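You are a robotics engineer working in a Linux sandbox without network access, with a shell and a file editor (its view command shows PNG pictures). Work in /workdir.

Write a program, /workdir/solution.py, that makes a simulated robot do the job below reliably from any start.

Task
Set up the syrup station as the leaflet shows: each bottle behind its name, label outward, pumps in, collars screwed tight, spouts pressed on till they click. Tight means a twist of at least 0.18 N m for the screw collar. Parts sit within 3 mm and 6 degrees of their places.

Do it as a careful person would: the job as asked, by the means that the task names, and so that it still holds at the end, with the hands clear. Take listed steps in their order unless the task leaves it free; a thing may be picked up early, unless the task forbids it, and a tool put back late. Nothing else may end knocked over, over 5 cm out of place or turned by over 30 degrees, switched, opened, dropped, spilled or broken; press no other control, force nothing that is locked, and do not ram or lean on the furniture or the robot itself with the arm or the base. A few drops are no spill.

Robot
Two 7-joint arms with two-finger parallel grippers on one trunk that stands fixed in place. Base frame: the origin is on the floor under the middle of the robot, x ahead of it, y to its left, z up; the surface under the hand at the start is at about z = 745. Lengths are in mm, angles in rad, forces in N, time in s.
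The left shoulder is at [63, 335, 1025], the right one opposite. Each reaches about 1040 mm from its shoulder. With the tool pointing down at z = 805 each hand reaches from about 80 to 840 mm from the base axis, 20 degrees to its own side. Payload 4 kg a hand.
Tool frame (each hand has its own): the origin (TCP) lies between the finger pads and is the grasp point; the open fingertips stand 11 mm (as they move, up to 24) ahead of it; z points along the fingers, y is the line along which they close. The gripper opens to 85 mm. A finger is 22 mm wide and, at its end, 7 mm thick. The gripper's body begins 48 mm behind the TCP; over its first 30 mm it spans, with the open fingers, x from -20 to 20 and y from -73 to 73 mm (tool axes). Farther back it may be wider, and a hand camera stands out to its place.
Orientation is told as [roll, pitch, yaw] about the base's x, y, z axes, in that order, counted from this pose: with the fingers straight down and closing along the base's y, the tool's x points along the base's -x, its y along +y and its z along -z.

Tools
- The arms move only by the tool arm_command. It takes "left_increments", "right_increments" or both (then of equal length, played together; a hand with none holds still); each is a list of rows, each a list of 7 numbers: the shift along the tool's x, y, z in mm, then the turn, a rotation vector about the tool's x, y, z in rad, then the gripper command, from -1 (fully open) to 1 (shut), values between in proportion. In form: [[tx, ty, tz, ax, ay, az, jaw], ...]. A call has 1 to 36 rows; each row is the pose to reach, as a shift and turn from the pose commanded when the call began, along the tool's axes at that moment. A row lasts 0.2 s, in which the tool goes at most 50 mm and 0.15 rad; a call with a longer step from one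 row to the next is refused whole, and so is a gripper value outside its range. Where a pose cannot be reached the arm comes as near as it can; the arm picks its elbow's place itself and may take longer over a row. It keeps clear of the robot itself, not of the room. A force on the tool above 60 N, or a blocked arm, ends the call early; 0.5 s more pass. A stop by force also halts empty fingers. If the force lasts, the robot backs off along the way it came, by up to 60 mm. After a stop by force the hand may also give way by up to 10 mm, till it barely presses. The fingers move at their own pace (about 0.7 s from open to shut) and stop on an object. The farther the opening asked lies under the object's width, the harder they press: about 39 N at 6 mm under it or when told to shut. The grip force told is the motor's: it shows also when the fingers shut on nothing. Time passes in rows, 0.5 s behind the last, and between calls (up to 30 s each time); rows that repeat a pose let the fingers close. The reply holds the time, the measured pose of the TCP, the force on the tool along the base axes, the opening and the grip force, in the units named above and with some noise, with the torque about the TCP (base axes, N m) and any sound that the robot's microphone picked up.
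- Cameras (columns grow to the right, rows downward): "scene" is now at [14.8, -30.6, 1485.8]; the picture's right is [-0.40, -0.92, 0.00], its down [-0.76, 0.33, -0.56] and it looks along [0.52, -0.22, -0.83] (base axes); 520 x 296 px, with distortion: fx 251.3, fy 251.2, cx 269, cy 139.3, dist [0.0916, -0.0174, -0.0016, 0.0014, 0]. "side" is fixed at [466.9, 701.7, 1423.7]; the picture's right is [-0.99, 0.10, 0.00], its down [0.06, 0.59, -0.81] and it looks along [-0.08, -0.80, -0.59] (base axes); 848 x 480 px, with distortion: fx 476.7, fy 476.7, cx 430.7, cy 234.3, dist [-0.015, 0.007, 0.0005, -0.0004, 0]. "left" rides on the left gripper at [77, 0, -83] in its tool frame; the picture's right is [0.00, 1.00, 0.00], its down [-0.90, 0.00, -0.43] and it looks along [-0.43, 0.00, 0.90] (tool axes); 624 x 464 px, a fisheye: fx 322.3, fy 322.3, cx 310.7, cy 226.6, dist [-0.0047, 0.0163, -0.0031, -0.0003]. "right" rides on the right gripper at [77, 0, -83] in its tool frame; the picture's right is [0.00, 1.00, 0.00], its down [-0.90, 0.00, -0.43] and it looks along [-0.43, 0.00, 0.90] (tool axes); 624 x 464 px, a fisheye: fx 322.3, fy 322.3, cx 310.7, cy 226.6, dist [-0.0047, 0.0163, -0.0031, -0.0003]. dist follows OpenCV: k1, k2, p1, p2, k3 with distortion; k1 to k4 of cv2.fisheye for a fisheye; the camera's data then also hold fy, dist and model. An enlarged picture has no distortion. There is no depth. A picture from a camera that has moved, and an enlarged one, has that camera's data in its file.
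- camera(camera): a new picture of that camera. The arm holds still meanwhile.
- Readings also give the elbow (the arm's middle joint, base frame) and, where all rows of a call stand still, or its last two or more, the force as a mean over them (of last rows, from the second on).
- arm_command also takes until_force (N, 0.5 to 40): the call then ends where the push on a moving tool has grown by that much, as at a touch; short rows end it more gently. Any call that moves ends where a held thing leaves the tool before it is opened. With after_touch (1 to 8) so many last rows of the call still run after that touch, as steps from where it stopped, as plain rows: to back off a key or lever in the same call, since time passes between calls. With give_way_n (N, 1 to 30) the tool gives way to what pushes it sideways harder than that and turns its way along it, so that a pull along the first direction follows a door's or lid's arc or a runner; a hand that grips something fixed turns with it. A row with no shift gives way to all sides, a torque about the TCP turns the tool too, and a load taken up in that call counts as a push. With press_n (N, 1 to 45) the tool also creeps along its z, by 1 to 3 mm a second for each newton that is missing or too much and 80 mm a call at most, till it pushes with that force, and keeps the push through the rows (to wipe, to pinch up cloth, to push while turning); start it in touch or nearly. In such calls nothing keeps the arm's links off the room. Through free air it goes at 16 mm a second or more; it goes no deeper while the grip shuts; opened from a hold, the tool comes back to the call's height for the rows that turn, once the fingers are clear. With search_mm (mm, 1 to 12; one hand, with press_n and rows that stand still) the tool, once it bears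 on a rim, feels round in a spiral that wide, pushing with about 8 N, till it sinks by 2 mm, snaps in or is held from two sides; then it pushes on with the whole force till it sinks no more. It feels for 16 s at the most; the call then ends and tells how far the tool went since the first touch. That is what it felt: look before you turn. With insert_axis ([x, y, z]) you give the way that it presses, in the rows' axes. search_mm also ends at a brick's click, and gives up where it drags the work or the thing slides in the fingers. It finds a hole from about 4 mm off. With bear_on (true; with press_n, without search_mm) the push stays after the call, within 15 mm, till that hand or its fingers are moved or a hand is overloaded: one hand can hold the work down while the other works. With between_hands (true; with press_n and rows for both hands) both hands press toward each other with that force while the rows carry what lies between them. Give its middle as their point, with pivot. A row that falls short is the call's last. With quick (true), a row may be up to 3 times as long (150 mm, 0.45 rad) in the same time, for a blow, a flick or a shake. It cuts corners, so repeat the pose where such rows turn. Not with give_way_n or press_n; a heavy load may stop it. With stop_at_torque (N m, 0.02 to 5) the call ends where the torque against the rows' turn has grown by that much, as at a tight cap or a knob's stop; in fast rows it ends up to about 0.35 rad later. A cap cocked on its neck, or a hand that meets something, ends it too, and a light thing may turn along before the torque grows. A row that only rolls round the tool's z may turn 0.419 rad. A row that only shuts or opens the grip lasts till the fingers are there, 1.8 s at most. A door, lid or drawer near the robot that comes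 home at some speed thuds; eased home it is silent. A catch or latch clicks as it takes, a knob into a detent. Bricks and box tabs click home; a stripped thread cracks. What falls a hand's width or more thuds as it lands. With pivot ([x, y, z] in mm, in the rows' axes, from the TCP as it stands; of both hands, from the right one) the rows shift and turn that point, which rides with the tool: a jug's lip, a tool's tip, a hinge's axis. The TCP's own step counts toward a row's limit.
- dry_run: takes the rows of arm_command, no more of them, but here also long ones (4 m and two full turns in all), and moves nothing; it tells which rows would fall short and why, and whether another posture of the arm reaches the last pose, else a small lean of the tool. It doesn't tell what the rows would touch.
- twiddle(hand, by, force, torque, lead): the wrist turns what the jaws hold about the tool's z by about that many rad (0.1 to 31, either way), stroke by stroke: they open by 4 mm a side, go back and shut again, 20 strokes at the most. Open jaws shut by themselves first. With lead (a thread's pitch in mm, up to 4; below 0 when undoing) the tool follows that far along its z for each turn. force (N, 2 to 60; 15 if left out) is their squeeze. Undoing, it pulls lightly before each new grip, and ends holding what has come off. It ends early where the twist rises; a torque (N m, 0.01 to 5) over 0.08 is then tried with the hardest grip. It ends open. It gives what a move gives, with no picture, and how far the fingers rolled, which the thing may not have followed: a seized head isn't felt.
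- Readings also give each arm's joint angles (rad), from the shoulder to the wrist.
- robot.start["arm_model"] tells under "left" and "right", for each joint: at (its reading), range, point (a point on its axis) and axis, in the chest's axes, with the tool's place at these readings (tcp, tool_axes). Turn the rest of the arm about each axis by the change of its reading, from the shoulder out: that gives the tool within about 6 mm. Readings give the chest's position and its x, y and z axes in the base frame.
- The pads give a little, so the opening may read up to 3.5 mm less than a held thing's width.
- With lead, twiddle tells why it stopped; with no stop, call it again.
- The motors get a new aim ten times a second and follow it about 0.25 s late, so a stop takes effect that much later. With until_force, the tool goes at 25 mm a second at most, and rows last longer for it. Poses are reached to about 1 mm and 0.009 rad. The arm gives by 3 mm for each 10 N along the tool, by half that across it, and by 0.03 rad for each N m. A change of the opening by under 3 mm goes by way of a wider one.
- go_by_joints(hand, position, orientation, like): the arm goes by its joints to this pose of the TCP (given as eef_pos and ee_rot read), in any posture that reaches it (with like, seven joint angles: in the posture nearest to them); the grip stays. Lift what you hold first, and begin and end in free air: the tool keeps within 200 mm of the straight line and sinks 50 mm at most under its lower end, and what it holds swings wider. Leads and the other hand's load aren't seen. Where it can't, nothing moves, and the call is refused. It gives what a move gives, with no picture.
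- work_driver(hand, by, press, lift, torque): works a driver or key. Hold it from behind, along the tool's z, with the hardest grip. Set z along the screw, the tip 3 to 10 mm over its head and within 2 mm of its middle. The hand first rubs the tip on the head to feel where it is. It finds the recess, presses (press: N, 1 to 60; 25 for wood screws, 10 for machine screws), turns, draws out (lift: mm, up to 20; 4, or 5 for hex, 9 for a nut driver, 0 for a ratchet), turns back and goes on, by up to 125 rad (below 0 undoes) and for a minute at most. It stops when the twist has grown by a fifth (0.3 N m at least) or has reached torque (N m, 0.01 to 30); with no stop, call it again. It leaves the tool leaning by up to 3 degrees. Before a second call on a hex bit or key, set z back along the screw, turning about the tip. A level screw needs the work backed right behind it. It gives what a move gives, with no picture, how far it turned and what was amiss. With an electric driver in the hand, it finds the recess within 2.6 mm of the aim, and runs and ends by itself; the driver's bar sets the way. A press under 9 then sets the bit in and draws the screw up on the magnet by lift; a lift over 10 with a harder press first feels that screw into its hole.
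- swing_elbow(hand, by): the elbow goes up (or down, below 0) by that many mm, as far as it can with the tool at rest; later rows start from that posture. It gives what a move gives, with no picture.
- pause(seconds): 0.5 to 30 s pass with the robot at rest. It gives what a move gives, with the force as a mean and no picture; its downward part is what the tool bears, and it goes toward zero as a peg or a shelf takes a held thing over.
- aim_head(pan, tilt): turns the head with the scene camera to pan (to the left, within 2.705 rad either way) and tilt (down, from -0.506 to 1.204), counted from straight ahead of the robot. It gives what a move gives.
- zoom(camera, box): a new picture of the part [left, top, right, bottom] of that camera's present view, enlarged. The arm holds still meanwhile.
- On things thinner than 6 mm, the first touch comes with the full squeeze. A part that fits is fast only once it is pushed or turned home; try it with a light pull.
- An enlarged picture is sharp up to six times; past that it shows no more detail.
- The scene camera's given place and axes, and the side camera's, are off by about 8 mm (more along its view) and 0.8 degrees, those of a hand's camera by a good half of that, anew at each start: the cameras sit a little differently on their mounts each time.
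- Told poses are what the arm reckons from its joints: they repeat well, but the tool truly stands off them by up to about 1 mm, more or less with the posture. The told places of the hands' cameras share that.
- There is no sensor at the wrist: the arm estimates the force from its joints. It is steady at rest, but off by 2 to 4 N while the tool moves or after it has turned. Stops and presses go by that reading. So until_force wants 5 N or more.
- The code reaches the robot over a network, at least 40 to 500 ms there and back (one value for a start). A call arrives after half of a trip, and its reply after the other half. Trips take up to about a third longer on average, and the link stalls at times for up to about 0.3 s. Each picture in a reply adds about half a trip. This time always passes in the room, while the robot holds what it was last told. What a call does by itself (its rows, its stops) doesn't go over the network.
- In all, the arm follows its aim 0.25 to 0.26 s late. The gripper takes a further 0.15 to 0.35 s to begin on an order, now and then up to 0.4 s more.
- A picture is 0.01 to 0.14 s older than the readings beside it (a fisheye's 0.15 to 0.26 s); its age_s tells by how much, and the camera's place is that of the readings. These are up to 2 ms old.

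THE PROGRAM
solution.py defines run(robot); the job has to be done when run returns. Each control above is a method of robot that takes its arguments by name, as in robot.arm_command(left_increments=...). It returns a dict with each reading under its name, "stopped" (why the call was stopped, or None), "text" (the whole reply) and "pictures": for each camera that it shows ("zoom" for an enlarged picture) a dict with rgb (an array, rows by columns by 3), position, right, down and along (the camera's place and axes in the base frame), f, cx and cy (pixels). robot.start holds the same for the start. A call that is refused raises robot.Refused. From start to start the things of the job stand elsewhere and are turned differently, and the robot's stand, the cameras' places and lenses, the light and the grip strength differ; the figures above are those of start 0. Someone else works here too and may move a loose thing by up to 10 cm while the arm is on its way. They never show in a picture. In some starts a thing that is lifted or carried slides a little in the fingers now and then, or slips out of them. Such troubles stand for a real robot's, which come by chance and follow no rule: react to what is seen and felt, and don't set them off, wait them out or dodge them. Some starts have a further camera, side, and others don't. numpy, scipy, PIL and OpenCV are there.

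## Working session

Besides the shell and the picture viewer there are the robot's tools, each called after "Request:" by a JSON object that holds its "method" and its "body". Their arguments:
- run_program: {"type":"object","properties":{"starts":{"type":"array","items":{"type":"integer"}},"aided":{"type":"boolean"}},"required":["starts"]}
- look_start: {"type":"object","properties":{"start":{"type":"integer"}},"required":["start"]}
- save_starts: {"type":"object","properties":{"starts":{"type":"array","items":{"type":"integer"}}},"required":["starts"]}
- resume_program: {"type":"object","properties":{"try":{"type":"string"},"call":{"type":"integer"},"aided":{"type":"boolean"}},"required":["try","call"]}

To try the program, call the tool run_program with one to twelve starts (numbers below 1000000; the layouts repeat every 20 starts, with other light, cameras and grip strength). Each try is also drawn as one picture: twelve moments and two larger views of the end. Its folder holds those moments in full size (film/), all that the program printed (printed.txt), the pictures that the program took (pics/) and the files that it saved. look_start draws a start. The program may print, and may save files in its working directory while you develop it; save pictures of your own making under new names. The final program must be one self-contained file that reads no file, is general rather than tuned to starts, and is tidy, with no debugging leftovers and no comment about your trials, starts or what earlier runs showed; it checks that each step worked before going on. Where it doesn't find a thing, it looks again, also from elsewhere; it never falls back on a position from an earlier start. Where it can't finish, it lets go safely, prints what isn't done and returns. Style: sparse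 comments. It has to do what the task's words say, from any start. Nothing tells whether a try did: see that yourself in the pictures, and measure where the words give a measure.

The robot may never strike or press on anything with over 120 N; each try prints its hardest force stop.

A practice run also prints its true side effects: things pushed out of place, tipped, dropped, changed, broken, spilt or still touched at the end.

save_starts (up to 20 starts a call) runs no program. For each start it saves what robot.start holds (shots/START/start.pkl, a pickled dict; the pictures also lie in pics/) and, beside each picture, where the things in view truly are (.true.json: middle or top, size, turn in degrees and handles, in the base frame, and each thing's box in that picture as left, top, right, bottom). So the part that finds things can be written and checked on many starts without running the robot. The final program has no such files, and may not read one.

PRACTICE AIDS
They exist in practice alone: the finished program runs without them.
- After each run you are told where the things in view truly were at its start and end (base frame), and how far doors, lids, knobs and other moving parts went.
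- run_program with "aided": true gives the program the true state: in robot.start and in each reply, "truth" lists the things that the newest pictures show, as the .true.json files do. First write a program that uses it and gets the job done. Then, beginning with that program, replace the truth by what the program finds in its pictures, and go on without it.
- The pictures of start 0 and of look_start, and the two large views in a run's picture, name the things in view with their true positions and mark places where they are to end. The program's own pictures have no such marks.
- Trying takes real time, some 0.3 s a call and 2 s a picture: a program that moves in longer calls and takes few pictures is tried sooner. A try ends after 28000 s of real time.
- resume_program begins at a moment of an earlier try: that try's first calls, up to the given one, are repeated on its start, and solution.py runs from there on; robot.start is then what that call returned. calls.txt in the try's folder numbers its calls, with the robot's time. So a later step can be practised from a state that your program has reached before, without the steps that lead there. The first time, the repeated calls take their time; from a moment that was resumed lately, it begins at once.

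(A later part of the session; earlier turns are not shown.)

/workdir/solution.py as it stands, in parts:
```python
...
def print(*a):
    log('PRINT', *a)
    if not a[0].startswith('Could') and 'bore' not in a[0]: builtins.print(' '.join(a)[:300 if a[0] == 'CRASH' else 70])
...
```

```bash
cd /workdir && ./mk && wc solution.py && awk 'length>120' solution.py | wc -l && grep -n -E "open\(|pickle|truth|imread|np\.load|imwrite|\.save\(" solution.py | head; python -m pyflakes solution.py 2>&1 | head; cat mk
```

```text
1743 core.py
 1743 10098 83820 solution.py
0
python3.13: No module named pyflakes
#!/bin/bash
# ./mk [dev [extra.py]]
cd /workdir
cat src/a_geo.py src/a_parts.py src/b_view.py src/c_find.py src/c_arm.py src/d_scene.py src/e_plan.py src/f_job.py > core.py
cp core.py solution.py
[ -n "$1" ] && cat src/dev.py $2 >> solution.py
python -c "import solution" && wc -l core.py
```

```bash
cd /workdir && cp solution.py v/sol_039.py && cp -r src v/src_039 && python - <<'E'
import ast,re
s=open('solution.py').read()
t=ast.parse(s)
names=[]
for n in ast.walk(t):
    if isinstance(n,(ast.FunctionDef,ast.ClassDef)): names.append(n.name)
for n in t.body:
    if isinstance(n,ast.Assign):
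        for x in ast.walk(n.targets[0]):
            if isinstance(x,ast.Name): names.append(x.id)
    if isinstance(n,(ast.Import,ast.ImportFrom)):
        for a in n.names: names.append(a.asname or a.name)
for nm in names:
    if len(re.findall(r'\b'+re.escape(nm)+r'\b',s))<2: print('unused',nm)
E
grep -n "#" solution.py | head -50
```

```text
34:# Poses are 4 x 4 matrices, in mm.
205:# Colour tests take the three channels of View.colour.
246:    mark: float  # the height at which its colour shows best
247:    symmetry: int  # the turns that give the same outline; 0 if it is round
248:    width: float  # where it is gripped
249:    grip_floor: float  # how far down the fingertips come
251:    grip_ways: tuple  # degrees
252:    seat: float  # its place above the caddy's foot
253:    plunge: float  # how far above that it is lined up
254:    spare_grips: tuple = ()  # (axis, width) of more round places by which to pick it up
255:    rests: tuple = ((0, 0),)  # the leans about x and y, in degrees, in which it can be set down
256:    lies: tuple = ()  # the tilts and spins, in degrees, in which it comes to rest after a fall
309:    pocket: object = None  # set once it is fitted
311:    proven: bool = False  # its place or its tightness has been checked
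483:            errors = offset - grid(0.5, *[1.5 * (len(views) > 1)] * 2) @ normals.T * near  # views disagree a little
644:        if kind is PUMP:  # the table is nearly as white
710:    first = () if kind in BOTTLES else (2.5,)  # the syrup's edge lies close beside that of the glass
718:        if score > 0.7 or kind not in BOTTLES:  # only a bottle can slide far at an unchanged opening
787:        firm = bend - 0.22 * abs(twist)  # a wrist that is twisted and nearly straight throws the elbow about
1046:        tries, bar = (8, 0.8) if kind is PUMP else (3, 0.68)  # any two straight edges look like a pump
1100:            needed[needed < -2] = -np.inf  # it is drawn out of a hole
1155:    if spare and kind is COLLAR:  # by the pads' far corners, to reach in under something
1227:SURE_TWIST = 0.18 + 0.03  # what is asked, and a margin for the noise of the reading
1241:    # Getting about
1297:    # Looking
1471:    # Handling
1511:        if kind is SPOUT and thing.pose[2, 3] > self.scene.level + 150:  # a pull alone would lift the bottle
1529:        if arm.gap < self.held_gap - 3:  # it has slid down to a thinner part
1638:    # Screwing
1663:        if arm.reading("grip_force") > 36:  # the pads are to slip before the thread could strip
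1700:    # The job
```

Request:
{"method": "run_program", "body": {"starts": [210,211,212,213,214,215,216,217,218,219]}}

```text
start 210: the program ran to its end; ended at 1383 s after 595 calls; force stops 0; side effects: none; picture: runs/039_start210/film.png
truly, at the start (base frame, mm): caramel syrup bottle middle [465.0, 360.0, 822.0], turned -82.0 degrees; syrup pump middle [575.0, -120.0, 845.0], turned -90.0 degrees; mint syrup bottle middle [560.0, 280.0, 822.0], turned -102.0 degrees; syrup pump middle [575.0, -175.0, 845.0], turned -90.0 degrees; raspberry syrup bottle middle [415.0, 265.0, 822.0], turned -85.0 degrees; syrup pump middle [575.0, -230.0, 845.0], turned -90.0 degrees; screw collar middle [480.0, -95.0, 766.0], turned -90.0 degrees; pump spout middle [395.0, -95.0, 768.0], turned -90.0 degrees; screw collar middle [497.0, -176.0, 766.0], turned 104.0 degrees; pump spout middle [396.0, -162.0, 768.0], turned 121.0 degrees; screw collar middle [492.0, -241.0, 766.0], turned -128.0 degrees; pump spout middle [395.0, -231.0, 768.0], turned -90.0 degrees; syrup caddy middle [525.0, 75.0, 775.0], turned -90.0 degrees; teal parts board middle [485.0, 75.0, 814.0], turned -90.0 degrees
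truly, at the end (base frame, mm): caramel syrup bottle middle [525.0, 155.0, 830.0], turned -92.0 degrees; syrup pump middle [526.0, 154.0, 857.0], turned -90.0 degrees; mint syrup bottle middle [525.0, 75.0, 830.0], turned -92.0 degrees; syrup pump middle [526.0, 75.0, 857.0], turned -84.0 degrees; raspberry syrup bottle middle [525.0, -5.0, 830.0], turned -92.0 degrees; syrup pump middle [525.0, -6.0, 857.0], turned -96.0 degrees; screw collar middle [525.0, 155.0, 891.0], turned -84.0 degrees; pump spout middle [511.0, 155.0, 938.0], turned -90.0 degrees; screw collar middle [525.0, 75.0, 891.0], turned 110.0 degrees; pump spout middle [510.0, -6.0, 938.0], turned -89.0 degrees; screw collar middle [525.0, -5.0, 891.0], turned -157.0 degrees; pump spout middle [510.0, 74.0, 938.0], turned -89.0 degrees
Could not fit the mint bottle: the mint bottle sits badly in the fingers.
The raspberry bottle's collar bore 0.33 N m.
The mint bottle's collar bore 0.39 N m.
The caramel bottle's collar bore 0.26 N m.
Could not fit the spout of the mint bottle: the spout slipped out.
Could not fit the spout of the mint bottle: the spout is no longer where it was.
The syrup station is set up.

start 211: the program ran to its end; ended at 784 s after 402 calls; force stops 0; side effects: none; picture: runs/039_start211/film.png
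truly, at the start (base frame, mm): caramel syrup bottle middle [521.0, 140.0, 822.0], turned -32.0 degrees; syrup pump middle [625.0, -320.0, 845.0], turned -90.0 degrees; mint syrup bottle middle [610.0, 80.0, 822.0], turned -102.0 degrees; syrup pump middle [625.0, -375.0, 845.0], turned -90.0 degrees; raspberry syrup bottle middle [465.0, 65.0, 822.0], turned -85.0 degrees; syrup pump middle [625.0, -430.0, 845.0], turned -90.0 degrees; screw collar middle [530.0, -295.0, 766.0], turned -90.0 degrees; pump spout middle [445.0, -295.0, 768.0], turned -90.0 degrees; screw collar middle [530.0, -363.0, 766.0], turned -90.0 degrees; pump spout middle [445.0, -363.0, 768.0], turned -90.0 degrees; screw collar middle [530.0, -431.0, 766.0], turned -90.0 degrees; pump spout middle [445.0, -431.0, 768.0], turned -90.0 degrees; teal parts board middle [535.0, -125.0, 814.0], turned -90.0 degrees; syrup caddy middle [575.0, -125.0, 775.0], turned -90.0 degrees
truly, at the end (base frame, mm): caramel syrup bottle middle [576.0, -45.0, 830.0], turned -92.0 degrees; syrup pump middle [576.0, -45.0, 857.0], turned -94.0 degrees; mint syrup bottle middle [575.0, -125.0, 830.0], turned -92.0 degrees; syrup pump middle [576.0, -125.0, 857.0], turned -71.0 degrees; raspberry syrup bottle middle [575.0, -205.0, 830.0], turned -91.0 degrees; syrup pump middle [575.0, -205.0, 857.0], turned -96.0 degrees; screw collar middle [576.0, -45.0, 891.0], turned -84.0 degrees; pump spout middle [561.0, -45.0, 938.0], turned -91.0 degrees; screw collar middle [575.0, -125.0, 891.0], turned -87.0 degrees; pump spout middle [560.0, -125.0, 938.0], turned -90.0 degrees; screw collar middle [575.0, -205.0, 891.0], turned -38.0 degrees; pump spout middle [560.0, -205.0, 938.0], turned -91.0 degrees
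The raspberry bottle's collar bore 0.64 N m.
The mint bottle's collar bore 0.53 N m.
The caramel bottle's collar bore 0.40 N m.
The syrup station is set up.

start 212: the program ran to its end; ended at 932 s after 500 calls; force stops 0; side effects: none; picture: runs/039_start212/film.png
truly, at the start (base frame, mm): caramel syrup bottle middle [465.0, 310.0, 822.0], turned -82.0 degrees; syrup pump middle [575.0, -170.0, 845.0], turned -90.0 degrees; mint syrup bottle middle [577.0, 212.0, 822.0], turned 115.0 degrees; syrup pump middle [575.0, -225.0, 845.0], turned -90.0 degrees; raspberry syrup bottle middle [397.0, 212.0, 822.0], turned -59.0 degrees; syrup pump middle [575.0, -280.0, 845.0], turned -90.0 degrees; screw collar middle [480.0, -145.0, 766.0], turned -90.0 degrees; pump spout middle [395.0, -145.0, 768.0], turned -90.0 degrees; screw collar middle [480.0, -213.0, 766.0], turned -90.0 degrees; pump spout middle [395.0, -213.0, 768.0], turned -90.0 degrees; screw collar middle [480.0, -281.0, 766.0], turned -90.0 degrees; pump spout middle [395.0, -281.0, 768.0], turned -90.0 degrees; syrup caddy middle [525.0, 25.0, 775.0], turned -90.0 degrees; teal parts board middle [485.0, 25.0, 814.0], turned -90.0 degrees; syrup station leaflet middle [773.0, 172.0, 878.0], turned -89.0 degrees
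truly, at the end (base frame, mm): caramel syrup bottle middle [526.0, 104.0, 830.0], turned -92.0 degrees; syrup pump middle [526.0, 104.0, 857.0], turned -94.0 degrees; mint syrup bottle middle [525.0, 24.0, 830.0], turned -92.0 degrees; syrup pump middle [525.0, 24.0, 857.0], turned -94.0 degrees; raspberry syrup bottle middle [525.0, -56.0, 830.0], turned -92.0 degrees; syrup pump middle [525.0, -55.0, 857.0], turned -85.0 degrees; screw collar middle [525.0, -56.0, 891.0], turned 168.0 degrees; pump spout middle [511.0, 104.0, 938.0], turned -90.0 degrees; screw collar middle [526.0, 104.0, 891.0], turned -85.0 degrees; pump spout middle [510.0, 25.0, 938.0], turned -90.0 degrees; screw collar middle [525.0, 24.0, 891.0], turned -55.0 degrees; pump spout middle [510.0, -55.0, 938.0], turned -90.0 degrees
Could not fit the collar of the caramel bottle: the fingers did not close on the collar.
Could not fit the collar of the mint bottle: the collar slipped out.
Could not fit the collar of the raspberry bottle: it cannot be reached.
The raspberry bottle's collar bore 0.52 N m.
The mint bottle's collar bore 0.71 N m.
The caramel bottle's collar bore 0.64 N m.
The syrup station is set up.

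start 213: the program ran to its end; ended at 919 s after 440 calls; force stops 0; side effects: none; picture: runs/039_start213/film.png
truly, at the start (base frame, mm): caramel syrup bottle middle [433.0, 188.0, 822.0], turned 83.0 degrees; syrup pump middle [525.0, -270.0, 845.0], turned -90.0 degrees; mint syrup bottle middle [510.0, 130.0, 822.0], turned -102.0 degrees; syrup pump middle [525.0, -325.0, 845.0], turned -90.0 degrees; raspberry syrup bottle middle [365.0, 115.0, 822.0], turned -85.0 degrees; syrup pump middle [525.0, -380.0, 845.0], turned -90.0 degrees; screw collar middle [422.0, -239.0, 766.0], turned -30.0 degrees; pump spout middle [345.0, -245.0, 768.0], turned -90.0 degrees; screw collar middle [430.0, -313.0, 766.0], turned -90.0 degrees; pump spout middle [345.0, -313.0, 768.0], turned -90.0 degrees; screw collar middle [430.0, -381.0, 766.0], turned -90.0 degrees; pump spout middle [367.0, -378.0, 768.0], turned 48.0 degrees; syrup caddy middle [475.0, -75.0, 775.0], turned -90.0 degrees; teal parts board middle [435.0, -75.0, 814.0], turned -90.0 degrees
truly, at the end (base frame, mm): caramel syrup bottle middle [476.0, 5.0, 830.0], turned -92.0 degrees; syrup pump middle [476.0, 5.0, 857.0], turned -89.0 degrees; mint syrup bottle middle [475.0, -75.0, 830.0], turned -92.0 degrees; syrup pump middle [476.0, -75.0, 857.0], turned -109.0 degrees; raspberry syrup bottle middle [475.0, -155.0, 830.0], turned -92.0 degrees; syrup pump middle [476.0, -155.0, 857.0], turned -93.0 degrees; screw collar middle [476.0, 5.0, 891.0], turned -52.0 degrees; pump spout middle [460.0, 6.0, 938.0], turned -90.0 degrees; screw collar middle [475.0, -75.0, 891.0], turned -78.0 degrees; pump spout middle [461.0, -75.0, 938.0], turned -91.0 degrees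; screw collar middle [475.0, -155.0, 891.0], turned -111.0 degrees; pump spout middle [460.0, -155.0, 938.0], turned -91.0 degrees
Could not fit the pump of the mint bottle: the right arm was stopped: stopped in row 9 (right hand): the held thing left the tool; the commanded pose is now the measured one.
The raspberry bottle's collar bore 0.36 N m.
The mint bottle's collar bore 0.52 N m.
The caramel bottle's collar bore 0.48 N m.
The syrup station is set up.

start 214: the program ran to its end; ended at 700 s after 393 calls; force stops 0; side effects: none; picture: runs/039_start214/film.png
truly, at the start (base frame, mm): caramel syrup bottle middle [465.0, 210.0, 822.0], turned -82.0 degrees; syrup pump middle [575.0, -270.0, 845.0], turned -90.0 degrees; mint syrup bottle middle [560.0, 130.0, 822.0], turned -102.0 degrees; syrup pump middle [575.0, -325.0, 845.0], turned -90.0 degrees; raspberry syrup bottle middle [415.0, 115.0, 822.0], turned -85.0 degrees; syrup pump middle [575.0, -380.0, 845.0], turned -90.0 degrees; screw collar middle [480.0, -245.0, 766.0], turned -90.0 degrees; pump spout middle [395.0, -245.0, 768.0], turned -90.0 degrees; screw collar middle [480.0, -313.0, 766.0], turned -90.0 degrees; pump spout middle [395.0, -313.0, 768.0], turned -90.0 degrees; screw collar middle [480.0, -381.0, 766.0], turned -90.0 degrees; pump spout middle [395.0, -381.0, 768.0], turned -90.0 degrees; syrup caddy middle [525.0, -75.0, 775.0], turned -90.0 degrees; teal parts board middle [485.0, -75.0, 814.0], turned -90.0 degrees; syrup station leaflet middle [822.0, 61.0, 878.0], turned -80.0 degrees
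truly, at the end (base frame, mm): caramel syrup bottle middle [526.0, 5.0, 830.0], turned -92.0 degrees; syrup pump middle [526.0, 5.0, 857.0], turned -92.0 degrees; mint syrup bottle middle [525.0, -75.0, 830.0], turned -92.0 degrees; syrup pump middle [526.0, -76.0, 857.0], turned -90.0 degrees; raspberry syrup bottle middle [525.0, -155.0, 830.0], turned -92.0 degrees; syrup pump middle [525.0, -155.0, 857.0], turned -89.0 degrees; screw collar middle [526.0, 5.0, 891.0], turned -129.0 degrees; pump spout middle [511.0, 5.0, 938.0], turned -90.0 degrees; screw collar middle [525.0, -75.0, 891.0], turned -40.0 degrees; pump spout middle [511.0, -75.0, 938.0], turned -91.0 degrees; screw collar middle [525.0, -155.0, 891.0], turned -116.0 degrees; pump spout middle [510.0, -154.0, 938.0], turned -90.0 degrees
The raspberry bottle's collar bore 0.40 N m.
The mint bottle's collar bore 0.31 N m.
The caramel bottle's collar bore 0.37 N m.
The syrup station is set up.

start 215: the program ran to its end; ended at 755 s after 427 calls; force stops 0; side effects: none; picture: runs/039_start215/film.png
truly, at the start (base frame, mm): caramel syrup bottle middle [365.0, 360.0, 822.0], turned -82.0 degrees; syrup pump middle [475.0, -120.0, 845.0], turned -90.0 degrees; mint syrup bottle middle [460.0, 280.0, 822.0], turned -102.0 degrees; syrup pump middle [475.0, -175.0, 845.0], turned -90.0 degrees; raspberry syrup bottle middle [315.0, 265.0, 822.0], turned -85.0 degrees; syrup pump middle [475.0, -230.0, 845.0], turned -90.0 degrees; screw collar middle [380.0, -95.0, 766.0], turned -90.0 degrees; pump spout middle [295.0, -95.0, 768.0], turned -90.0 degrees; screw collar middle [380.0, -163.0, 766.0], turned -90.0 degrees; pump spout middle [295.0, -163.0,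 768.0], turned -90.0 degrees; screw collar middle [368.0, -249.0, 766.0], turned -64.0 degrees; pump spout middle [295.0, -231.0, 768.0], turned -90.0 degrees; syrup caddy middle [425.0, 75.0, 775.0], turned -90.0 degrees; teal parts board middle [385.0, 75.0, 814.0], turned -90.0 degrees; syrup station leaflet middle [691.0, 258.0, 878.0], turned -91.0 degrees
truly, at the end (base frame, mm): caramel syrup bottle middle [426.0, 155.0, 830.0], turned -92.0 degrees; syrup pump middle [426.0, 155.0, 857.0], turned -93.0 degrees; mint syrup bottle middle [425.0, 75.0, 830.0], turned -92.0 degrees; syrup pump middle [426.0, 75.0, 857.0], turned -94.0 degrees; raspberry syrup bottle middle [425.0, -5.0, 830.0], turned -92.0 degrees; syrup pump middle [425.0, -6.0, 857.0], turned -91.0 degrees; screw collar middle [426.0, 155.0, 891.0], turned -113.0 degrees; pump spout middle [411.0, 155.0, 938.0], turned -91.0 degrees; screw collar middle [425.0, 75.0, 891.0], turned -111.0 degrees; pump spout middle [410.0, 75.0, 938.0], turned -91.0 degrees; screw collar middle [425.0, -5.0, 891.0], turned -139.0 degrees; pump spout middle [410.0, -6.0, 938.0], turned -90.0 degrees
Could not fit the collar of the raspberry bottle: the right arm was stopped: stopped in row 12 (right hand): the held thing left the tool; the commanded pose is now the measured one.
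The raspberry bottle's collar bore 0.30 N m.
The mint bottle's collar bore 0.28 N m.
The caramel bottle's collar bore 0.43 N m.
The syrup station is set up.

start 216: the program ran to its end; ended at 898 s after 420 calls; force stops 0; side effects: none; picture: runs/039_start216/film.png
truly, at the start (base frame, mm): caramel syrup bottle middle [567.0, 376.0, 822.0], turned 41.0 degrees; syrup pump middle [675.0, -120.0, 845.0], turned -90.0 degrees; mint syrup bottle middle [660.0, 280.0, 822.0], turned -102.0 degrees; syrup pump middle [675.0, -175.0, 845.0], turned -90.0 degrees; raspberry syrup bottle middle [515.0, 265.0, 822.0], turned -85.0 degrees; syrup pump middle [675.0, -230.0, 845.0], turned -90.0 degrees; screw collar middle [580.0, -95.0, 766.0], turned -90.0 degrees; pump spout middle [518.0, -86.0, 768.0], turned -52.0 degrees; screw collar middle [580.0, -163.0, 766.0], turned -90.0 degrees; pump spout middle [495.0, -163.0, 768.0], turned -90.0 degrees; screw collar middle [565.0, -240.0, 766.0], turned 158.0 degrees; pump spout middle [495.0, -231.0, 768.0], turned -90.0 degrees; syrup caddy middle [625.0, 75.0, 775.0], turned -90.0 degrees; teal parts board middle [585.0, 75.0, 814.0], turned -90.0 degrees
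truly, at the end (base frame, mm): caramel syrup bottle middle [626.0, 155.0, 830.0], turned -92.0 degrees; syrup pump middle [626.0, 155.0, 857.0], turned -98.0 degrees; mint syrup bottle middle [625.0, 75.0, 830.0], turned -92.0 degrees; syrup pump middle [626.0, 75.0, 857.0], turned -93.0 degrees; raspberry syrup bottle middle [625.0, -5.0, 830.0], turned -92.0 degrees; syrup pump middle [626.0, -5.0, 857.0], turned -35.0 degrees; screw collar middle [626.0, 155.0, 891.0], turned -125.0 degrees; pump spout middle [610.0, 155.0, 938.0], turned -91.0 degrees; screw collar middle [625.0, 75.0, 891.0], turned -94.0 degrees; pump spout middle [610.0, 75.0, 938.0], turned -90.0 degrees; screw collar middle [625.0, -5.0, 891.0], turned 125.0 degrees; pump spout middle [610.0, -5.0, 938.0], turned -90.0 degrees
The raspberry bottle's collar bore 0.30 N m.
The mint bottle's collar bore 0.39 N m.
The caramel bottle's collar bore 0.30 N m.
The syrup station is set up.

start 217: the program ran to its end; ended at 772 s after 409 calls; force stops 0; side effects: none; picture: runs/039_start217/film.png
truly, at the start (base frame, mm): caramel syrup bottle middle [450.0, 313.0, 822.0], turned 147.0 degrees; syrup pump middle [575.0, -170.0, 845.0], turned -90.0 degrees; mint syrup bottle middle [559.0, 243.0, 822.0], turned 86.0 degrees; syrup pump middle [575.0, -225.0, 845.0], turned -90.0 degrees; raspberry syrup bottle middle [415.0, 215.0, 822.0], turned -85.0 degrees; syrup pump middle [575.0, -280.0, 845.0], turned -90.0 degrees; screw collar middle [480.0, -145.0, 766.0], turned -90.0 degrees; pump spout middle [395.0, -145.0, 768.0], turned -90.0 degrees; screw collar middle [480.0, -213.0, 766.0], turned -90.0 degrees; pump spout middle [395.0, -213.0, 768.0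], turned -90.0 degrees; screw collar middle [483.0, -296.0, 766.0], turned -141.0 degrees; pump spout middle [417.0, -297.0, 768.0], turned -23.0 degrees; syrup caddy middle [525.0, 25.0, 775.0], turned -90.0 degrees; teal parts board middle [485.0, 25.0, 814.0], turned -90.0 degrees; syrup station leaflet middle [788.0, 298.0, 878.0], turned -90.0 degrees
truly, at the end (base frame, mm): caramel syrup bottle middle [525.0, 105.0, 830.0], turned -92.0 degrees; syrup pump middle [526.0, 105.0, 857.0], turned -94.0 degrees; mint syrup bottle middle [525.0, 25.0, 830.0], turned -92.0 degrees; syrup pump middle [526.0, 24.0, 857.0], turned -94.0 degrees; raspberry syrup bottle middle [525.0, -55.0, 830.0], turned -92.0 degrees; syrup pump middle [526.0, -55.0, 857.0], turned -98.0 degrees; screw collar middle [525.0, 105.0, 891.0], turned -31.0 degrees; pump spout middle [511.0, 105.0, 938.0], turned -91.0 degrees; screw collar middle [525.0, 25.0, 891.0], turned -93.0 degrees; pump spout middle [510.0, 25.0, 938.0], turned -91.0 degrees; screw collar middle [525.0, -55.0, 891.0], turned -145.0 degrees; pump spout middle [510.0, -55.0, 938.0], turned -90.0 degrees
The raspberry bottle's collar bore 0.30 N m.
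The mint bottle's collar bore 0.46 N m.
The caramel bottle's collar bore 0.32 N m.
The syrup station is set up.

start 218: the program ran to its end; ended at 937 s after 425 calls; force stops 0; side effects: none; picture: runs/039_start218/film.png
truly, at the start (base frame, mm): caramel syrup bottle middle [515.0, 310.0, 822.0], turned -82.0 degrees; syrup pump middle [625.0, -170.0, 845.0], turned -90.0 degrees; mint syrup bottle middle [593.0, 224.0, 822.0], turned -154.0 degrees; syrup pump middle [625.0, -225.0, 845.0], turned -90.0 degrees; raspberry syrup bottle middle [450.0, 198.0, 822.0], turned 111.0 degrees; syrup pump middle [625.0, -280.0, 845.0], turned -90.0 degrees; screw collar middle [530.0, -145.0, 766.0], turned -90.0 degrees; pump spout middle [445.0, -145.0, 768.0], turned -90.0 degrees; screw collar middle [530.0, -213.0, 766.0], turned -90.0 degrees; pump spout middle [457.0, -206.0, 768.0], turned 52.0 degrees; screw collar middle [530.0, -281.0, 766.0], turned -90.0 degrees; pump spout middle [445.0, -281.0, 768.0], turned -90.0 degrees; syrup caddy middle [575.0, 25.0, 775.0], turned -90.0 degrees; teal parts board middle [535.0, 25.0, 814.0], turned -90.0 degrees; syrup station leaflet middle [824.0, 198.0, 878.0], turned -87.0 degrees
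truly, at the end (base frame, mm): caramel syrup bottle middle [575.0, 105.0, 830.0], turned -92.0 degrees; syrup pump middle [576.0, 104.0, 857.0], turned -91.0 degrees; mint syrup bottle middle [575.0, 25.0, 830.0], turned -92.0 degrees; syrup pump middle [575.0, 24.0, 857.0], turned -90.0 degrees; raspberry syrup bottle middle [575.0, -55.0, 830.0], turned -92.0 degrees; syrup pump middle [575.0, -55.0, 857.0], turned -96.0 degrees; screw collar middle [575.0, 105.0, 891.0], turned -110.0 degrees; pump spout middle [560.0, 104.0, 938.0], turned -91.0 degrees; screw collar middle [575.0, 25.0, 891.0], turned -109.0 degrees; pump spout middle [560.0, 24.0, 938.0], turned -90.0 degrees; screw collar middle [575.0, -55.0, 891.0], turned -79.0 degrees; pump spout middle [560.0, -56.0, 938.0], turned -89.0 degrees
The raspberry bottle's collar bore 0.26 N m.
The mint bottle's collar bore 0.42 N m.
The caramel bottle's collar bore 0.32 N m.
The syrup station is set up.

start 219: the program ran to its end; ended at 819 s after 393 calls; force stops 0; side effects: none; picture: runs/039_start219/film.png
truly, at the start (base frame, mm): caramel syrup bottle middle [532.0, 175.0, 822.0], turned 107.0 degrees; syrup pump middle [625.0, -320.0, 845.0], turned -90.0 degrees; mint syrup bottle middle [623.0, 88.0, 822.0], turned -48.0 degrees; syrup pump middle [625.0, -375.0, 845.0], turned -90.0 degrees; raspberry syrup bottle middle [474.0, 55.0, 822.0], turned 22.0 degrees; syrup pump middle [625.0, -430.0, 845.0], turned -90.0 degrees; screw collar middle [530.0, -295.0, 766.0], turned -90.0 degrees; pump spout middle [445.0, -295.0, 768.0], turned -90.0 degrees; screw collar middle [530.0, -363.0, 766.0], turned -90.0 degrees; pump spout middle [445.0, -363.0, 768.0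], turned -90.0 degrees; screw collar middle [545.0, -432.0, 766.0], turned 8.0 degrees; pump spout middle [445.0, -431.0, 768.0], turned -90.0 degrees; syrup caddy middle [575.0, -125.0, 775.0], turned -90.0 degrees; teal parts board middle [535.0, -125.0, 814.0], turned -90.0 degrees; syrup station leaflet middle [867.0, 81.0, 878.0], turned -99.0 degrees
truly, at the end (base frame, mm): caramel syrup bottle middle [576.0, -45.0, 830.0], turned -91.0 degrees; syrup pump middle [576.0, -46.0, 857.0], turned -96.0 degrees; mint syrup bottle middle [576.0, -125.0, 830.0], turned -92.0 degrees; syrup pump middle [576.0, -125.0, 857.0], turned -91.0 degrees; raspberry syrup bottle middle [576.0, -205.0, 830.0], turned -92.0 degrees; syrup pump middle [576.0, -205.0, 857.0], turned -91.0 degrees; screw collar middle [576.0, -45.0, 891.0], turned -98.0 degrees; pump spout middle [560.0, -46.0, 938.0], turned -90.0 degrees; screw collar middle [576.0, -125.0, 891.0], turned -21.0 degrees; pump spout middle [561.0, -125.0, 938.0], turned -90.0 degrees; screw collar middle [576.0, -205.0, 891.0], turned 104.0 degrees; pump spout middle [560.0, -205.0, 938.0], turned -91.0 degrees
The raspberry bottle's collar bore 0.44 N m.
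The mint bottle's collar bore 0.61 N m.
The caramel bottle's collar bore 0.26 N m.
The syrup station is set up.
```

View /workdir/runs/039_start210/film.png

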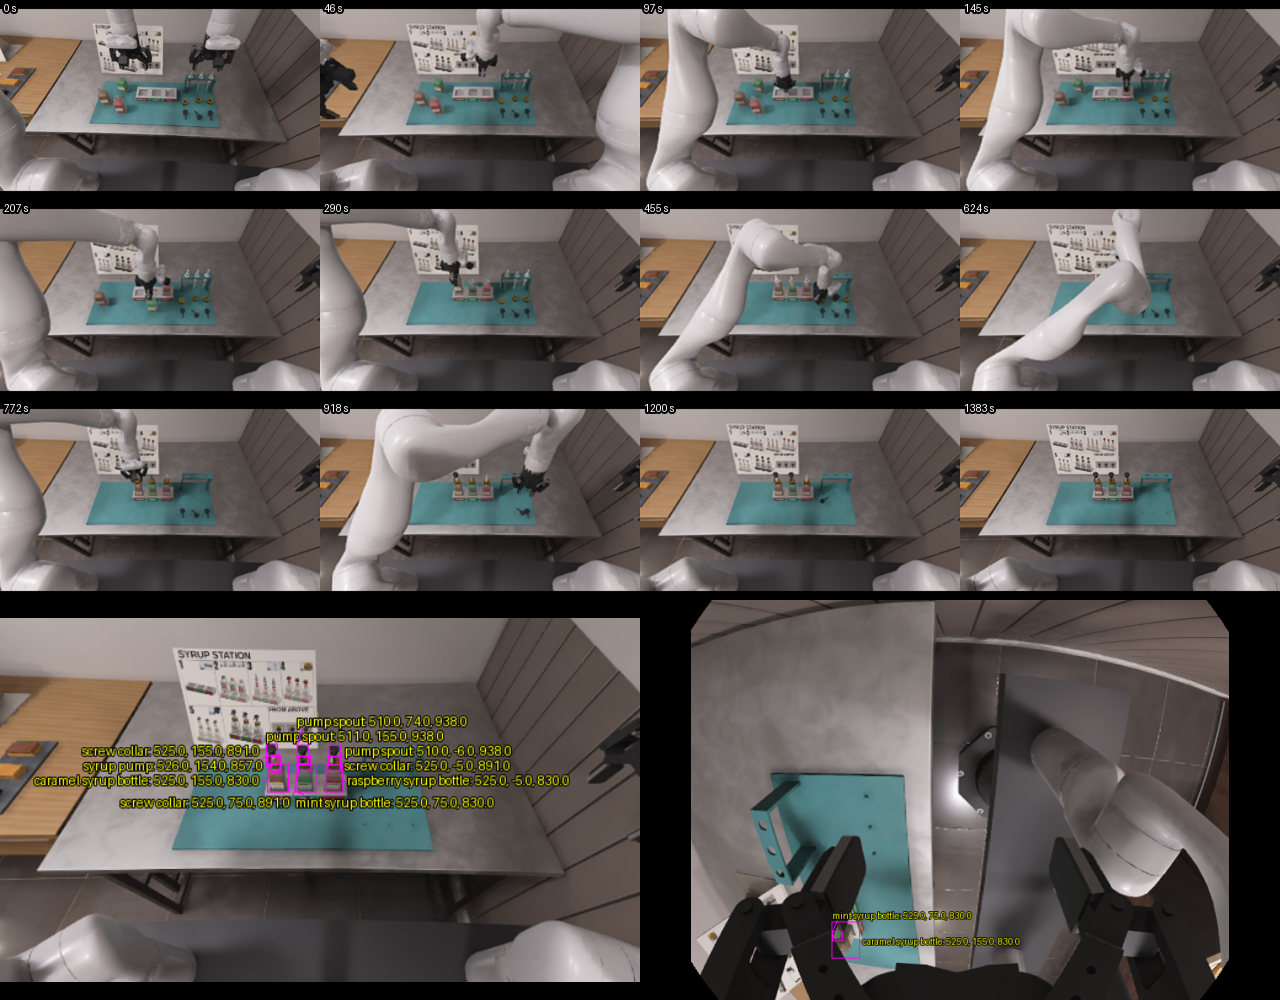

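View /workdir/runs/039_start212/film.png

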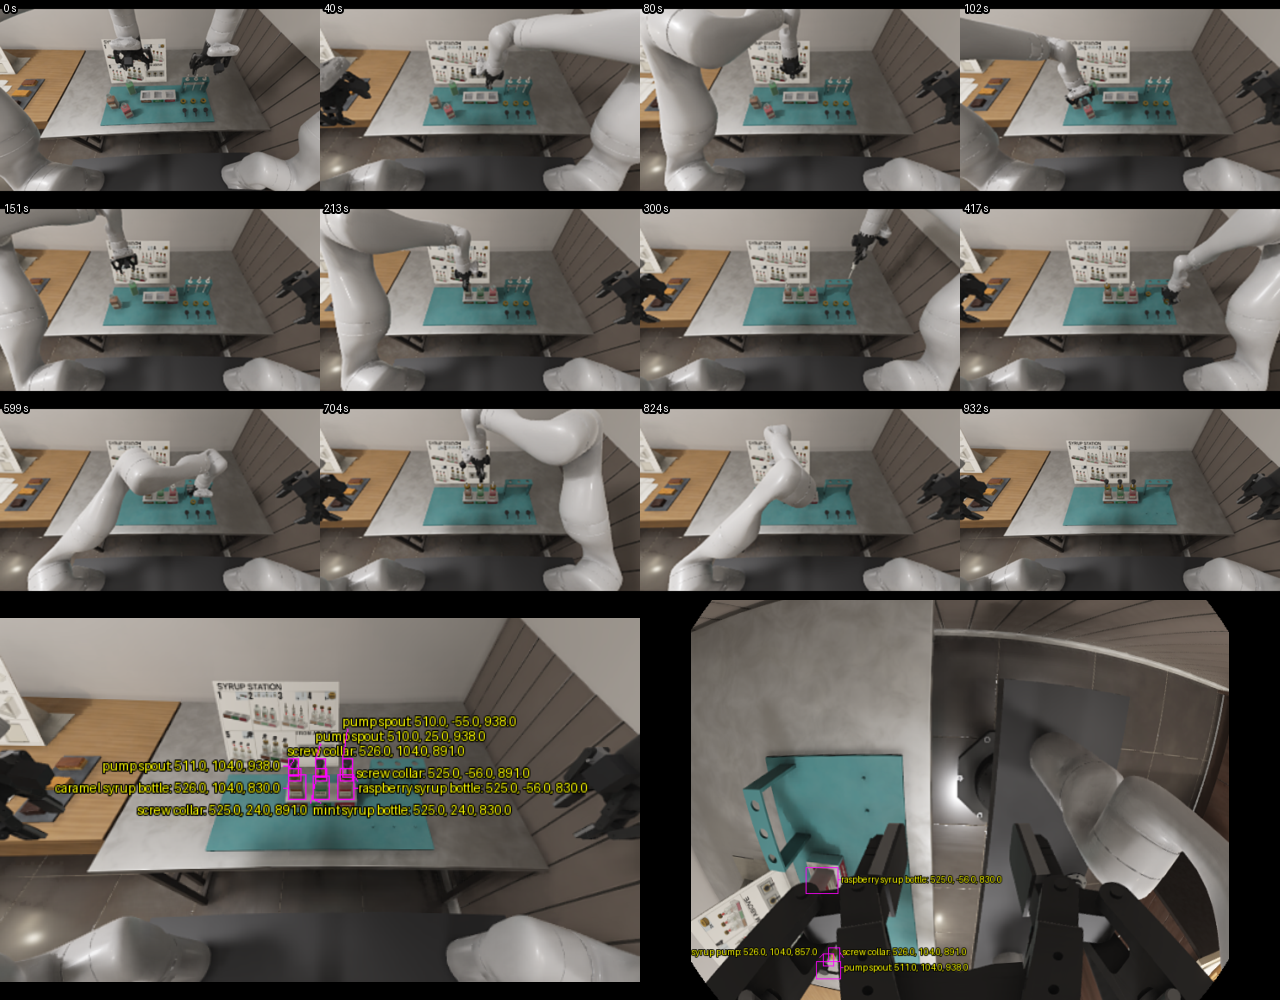

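```bash
cd /workdir; ls runs/039_start210; head -c 600 runs/039_start210/calls.txt; for s in 210 211 212 213 214 215 216 217 218 219; do echo -n "$s: "; grep -o -i -E "thud|click|crack" runs/039_start$s/calls.txt | sort | uniq -c | tr '\n' ' '; echo; done
```

```text
calls.txt
film
film.png
pics
printed.txt
solution.py
1 0.2 s camera
2 0.6 s camera
3 3.7 s go_by_joints
4 15.3 s go_by_joints
5 16.7 s aim_head
6 17.0 s camera
7 17.9 s zoom
8 22.2 s arm_command
9 24.5 s go_by_joints
10 25.7 s arm_command
11 26.0 s zoom
12 26.5 s camera
13 30.7 s arm_command
14 31.9 s arm_command
15 32.2 s zoom
16 32.7 s camera
17 36.9 s arm_command
18 39.8 s go_by_joints
19 41.0 s arm_command
20 41.3 s zoom
21 41.7 s camera
22 46.0 s arm_command
23 48.1 s arm_command
24 50.1 s arm_command
25 53.9 s arm_command
26 55.1 s arm_command
27 60.2 s arm_command
28 62.3 s go_by_joints
29 64.1 s arm_command
30 64.4 s zoom
31 69.2 s go_by210: 
211: 
212: 
213: 
214: 
215: 
216: 
217: 
218: 
219: 
```

```bash
cd /workdir && ls runs/039_start210/film; awk '$2>165 && $2<260' runs/039_start210/calls.txt | grep -E "camera|zoom" | tr '\n' ';'; echo; ls runs/039_start210/pics | grep png | sed -n 1,70p | tr '\n' ' '; cmp solution.py runs/039_start210/solution.py && echo same
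```

```text
00_0s.png
01_46s.png
02_97s.png
03_145s.png
04_207s.png
05_290s.png
06_455s.png
07_624s.png
08_772s.png
09_918s.png
10_1200s.png
11_1383s.png
88 167.0 s zoom;93 178.4 s camera;94 178.8 s zoom;99 189.8 s zoom;101 192.4 s zoom;103 196.2 s zoom;105 198.1 s zoom;107 203.4 s zoom;113 214.4 s zoom;116 218.3 s zoom;120 226.4 s zoom;125 237.3 s camera;126 237.8 s zoom;130 246.5 s zoom;132 249.4 s zoom;134 251.3 s zoom;138 257.4 s zoom;
000_left.png 000_right.png 000_scene.png 000_side.png 001_left.png 002_right.png 007_scene.png 008_zoom.png 013_zoom.png 014_right.png 018_zoom.png 019_right.png 024_zoom.png 025_right.png 037_zoom.png 042_zoom.png 044_left.png 048_zoom.png 049_left.png 053_zoom.png 054_left.png 067_zoom.png 071_zoom.png 077_left.png 078_zoom.png 083_zoom.png 085_zoom.png 088_zoom.png 090_zoom.png 096_zoom.png 101_zoom.png 106_zoom.png 109_zoom.png 115_left.png 116_zoom.png 122_zoom.png 124_zoom.png 127_zoom.png 129_zoom.png 131_zoom.png 138_zoom.png 142_zoom.png 146_zoom.png 152_left.png 153_zoom.png 158_zoom.png 160_zoom.png 162_zoom.png 166_zoom.png 172_zoom.png 176_zoom.png 181_left.png 182_zoom.png 186_zoom.png 189_zoom.png 191_zoom.png 196_zoom.png 200_zoom.png 204_left.png 205_zoom.png 210_zoom.png 212_zoom.png 214_zoom.png 216_zoom.png 217_zoom.png 223_zoom.png 227_right.png 228_zoom.png 233_zoom.png 235_zoom.png same
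```

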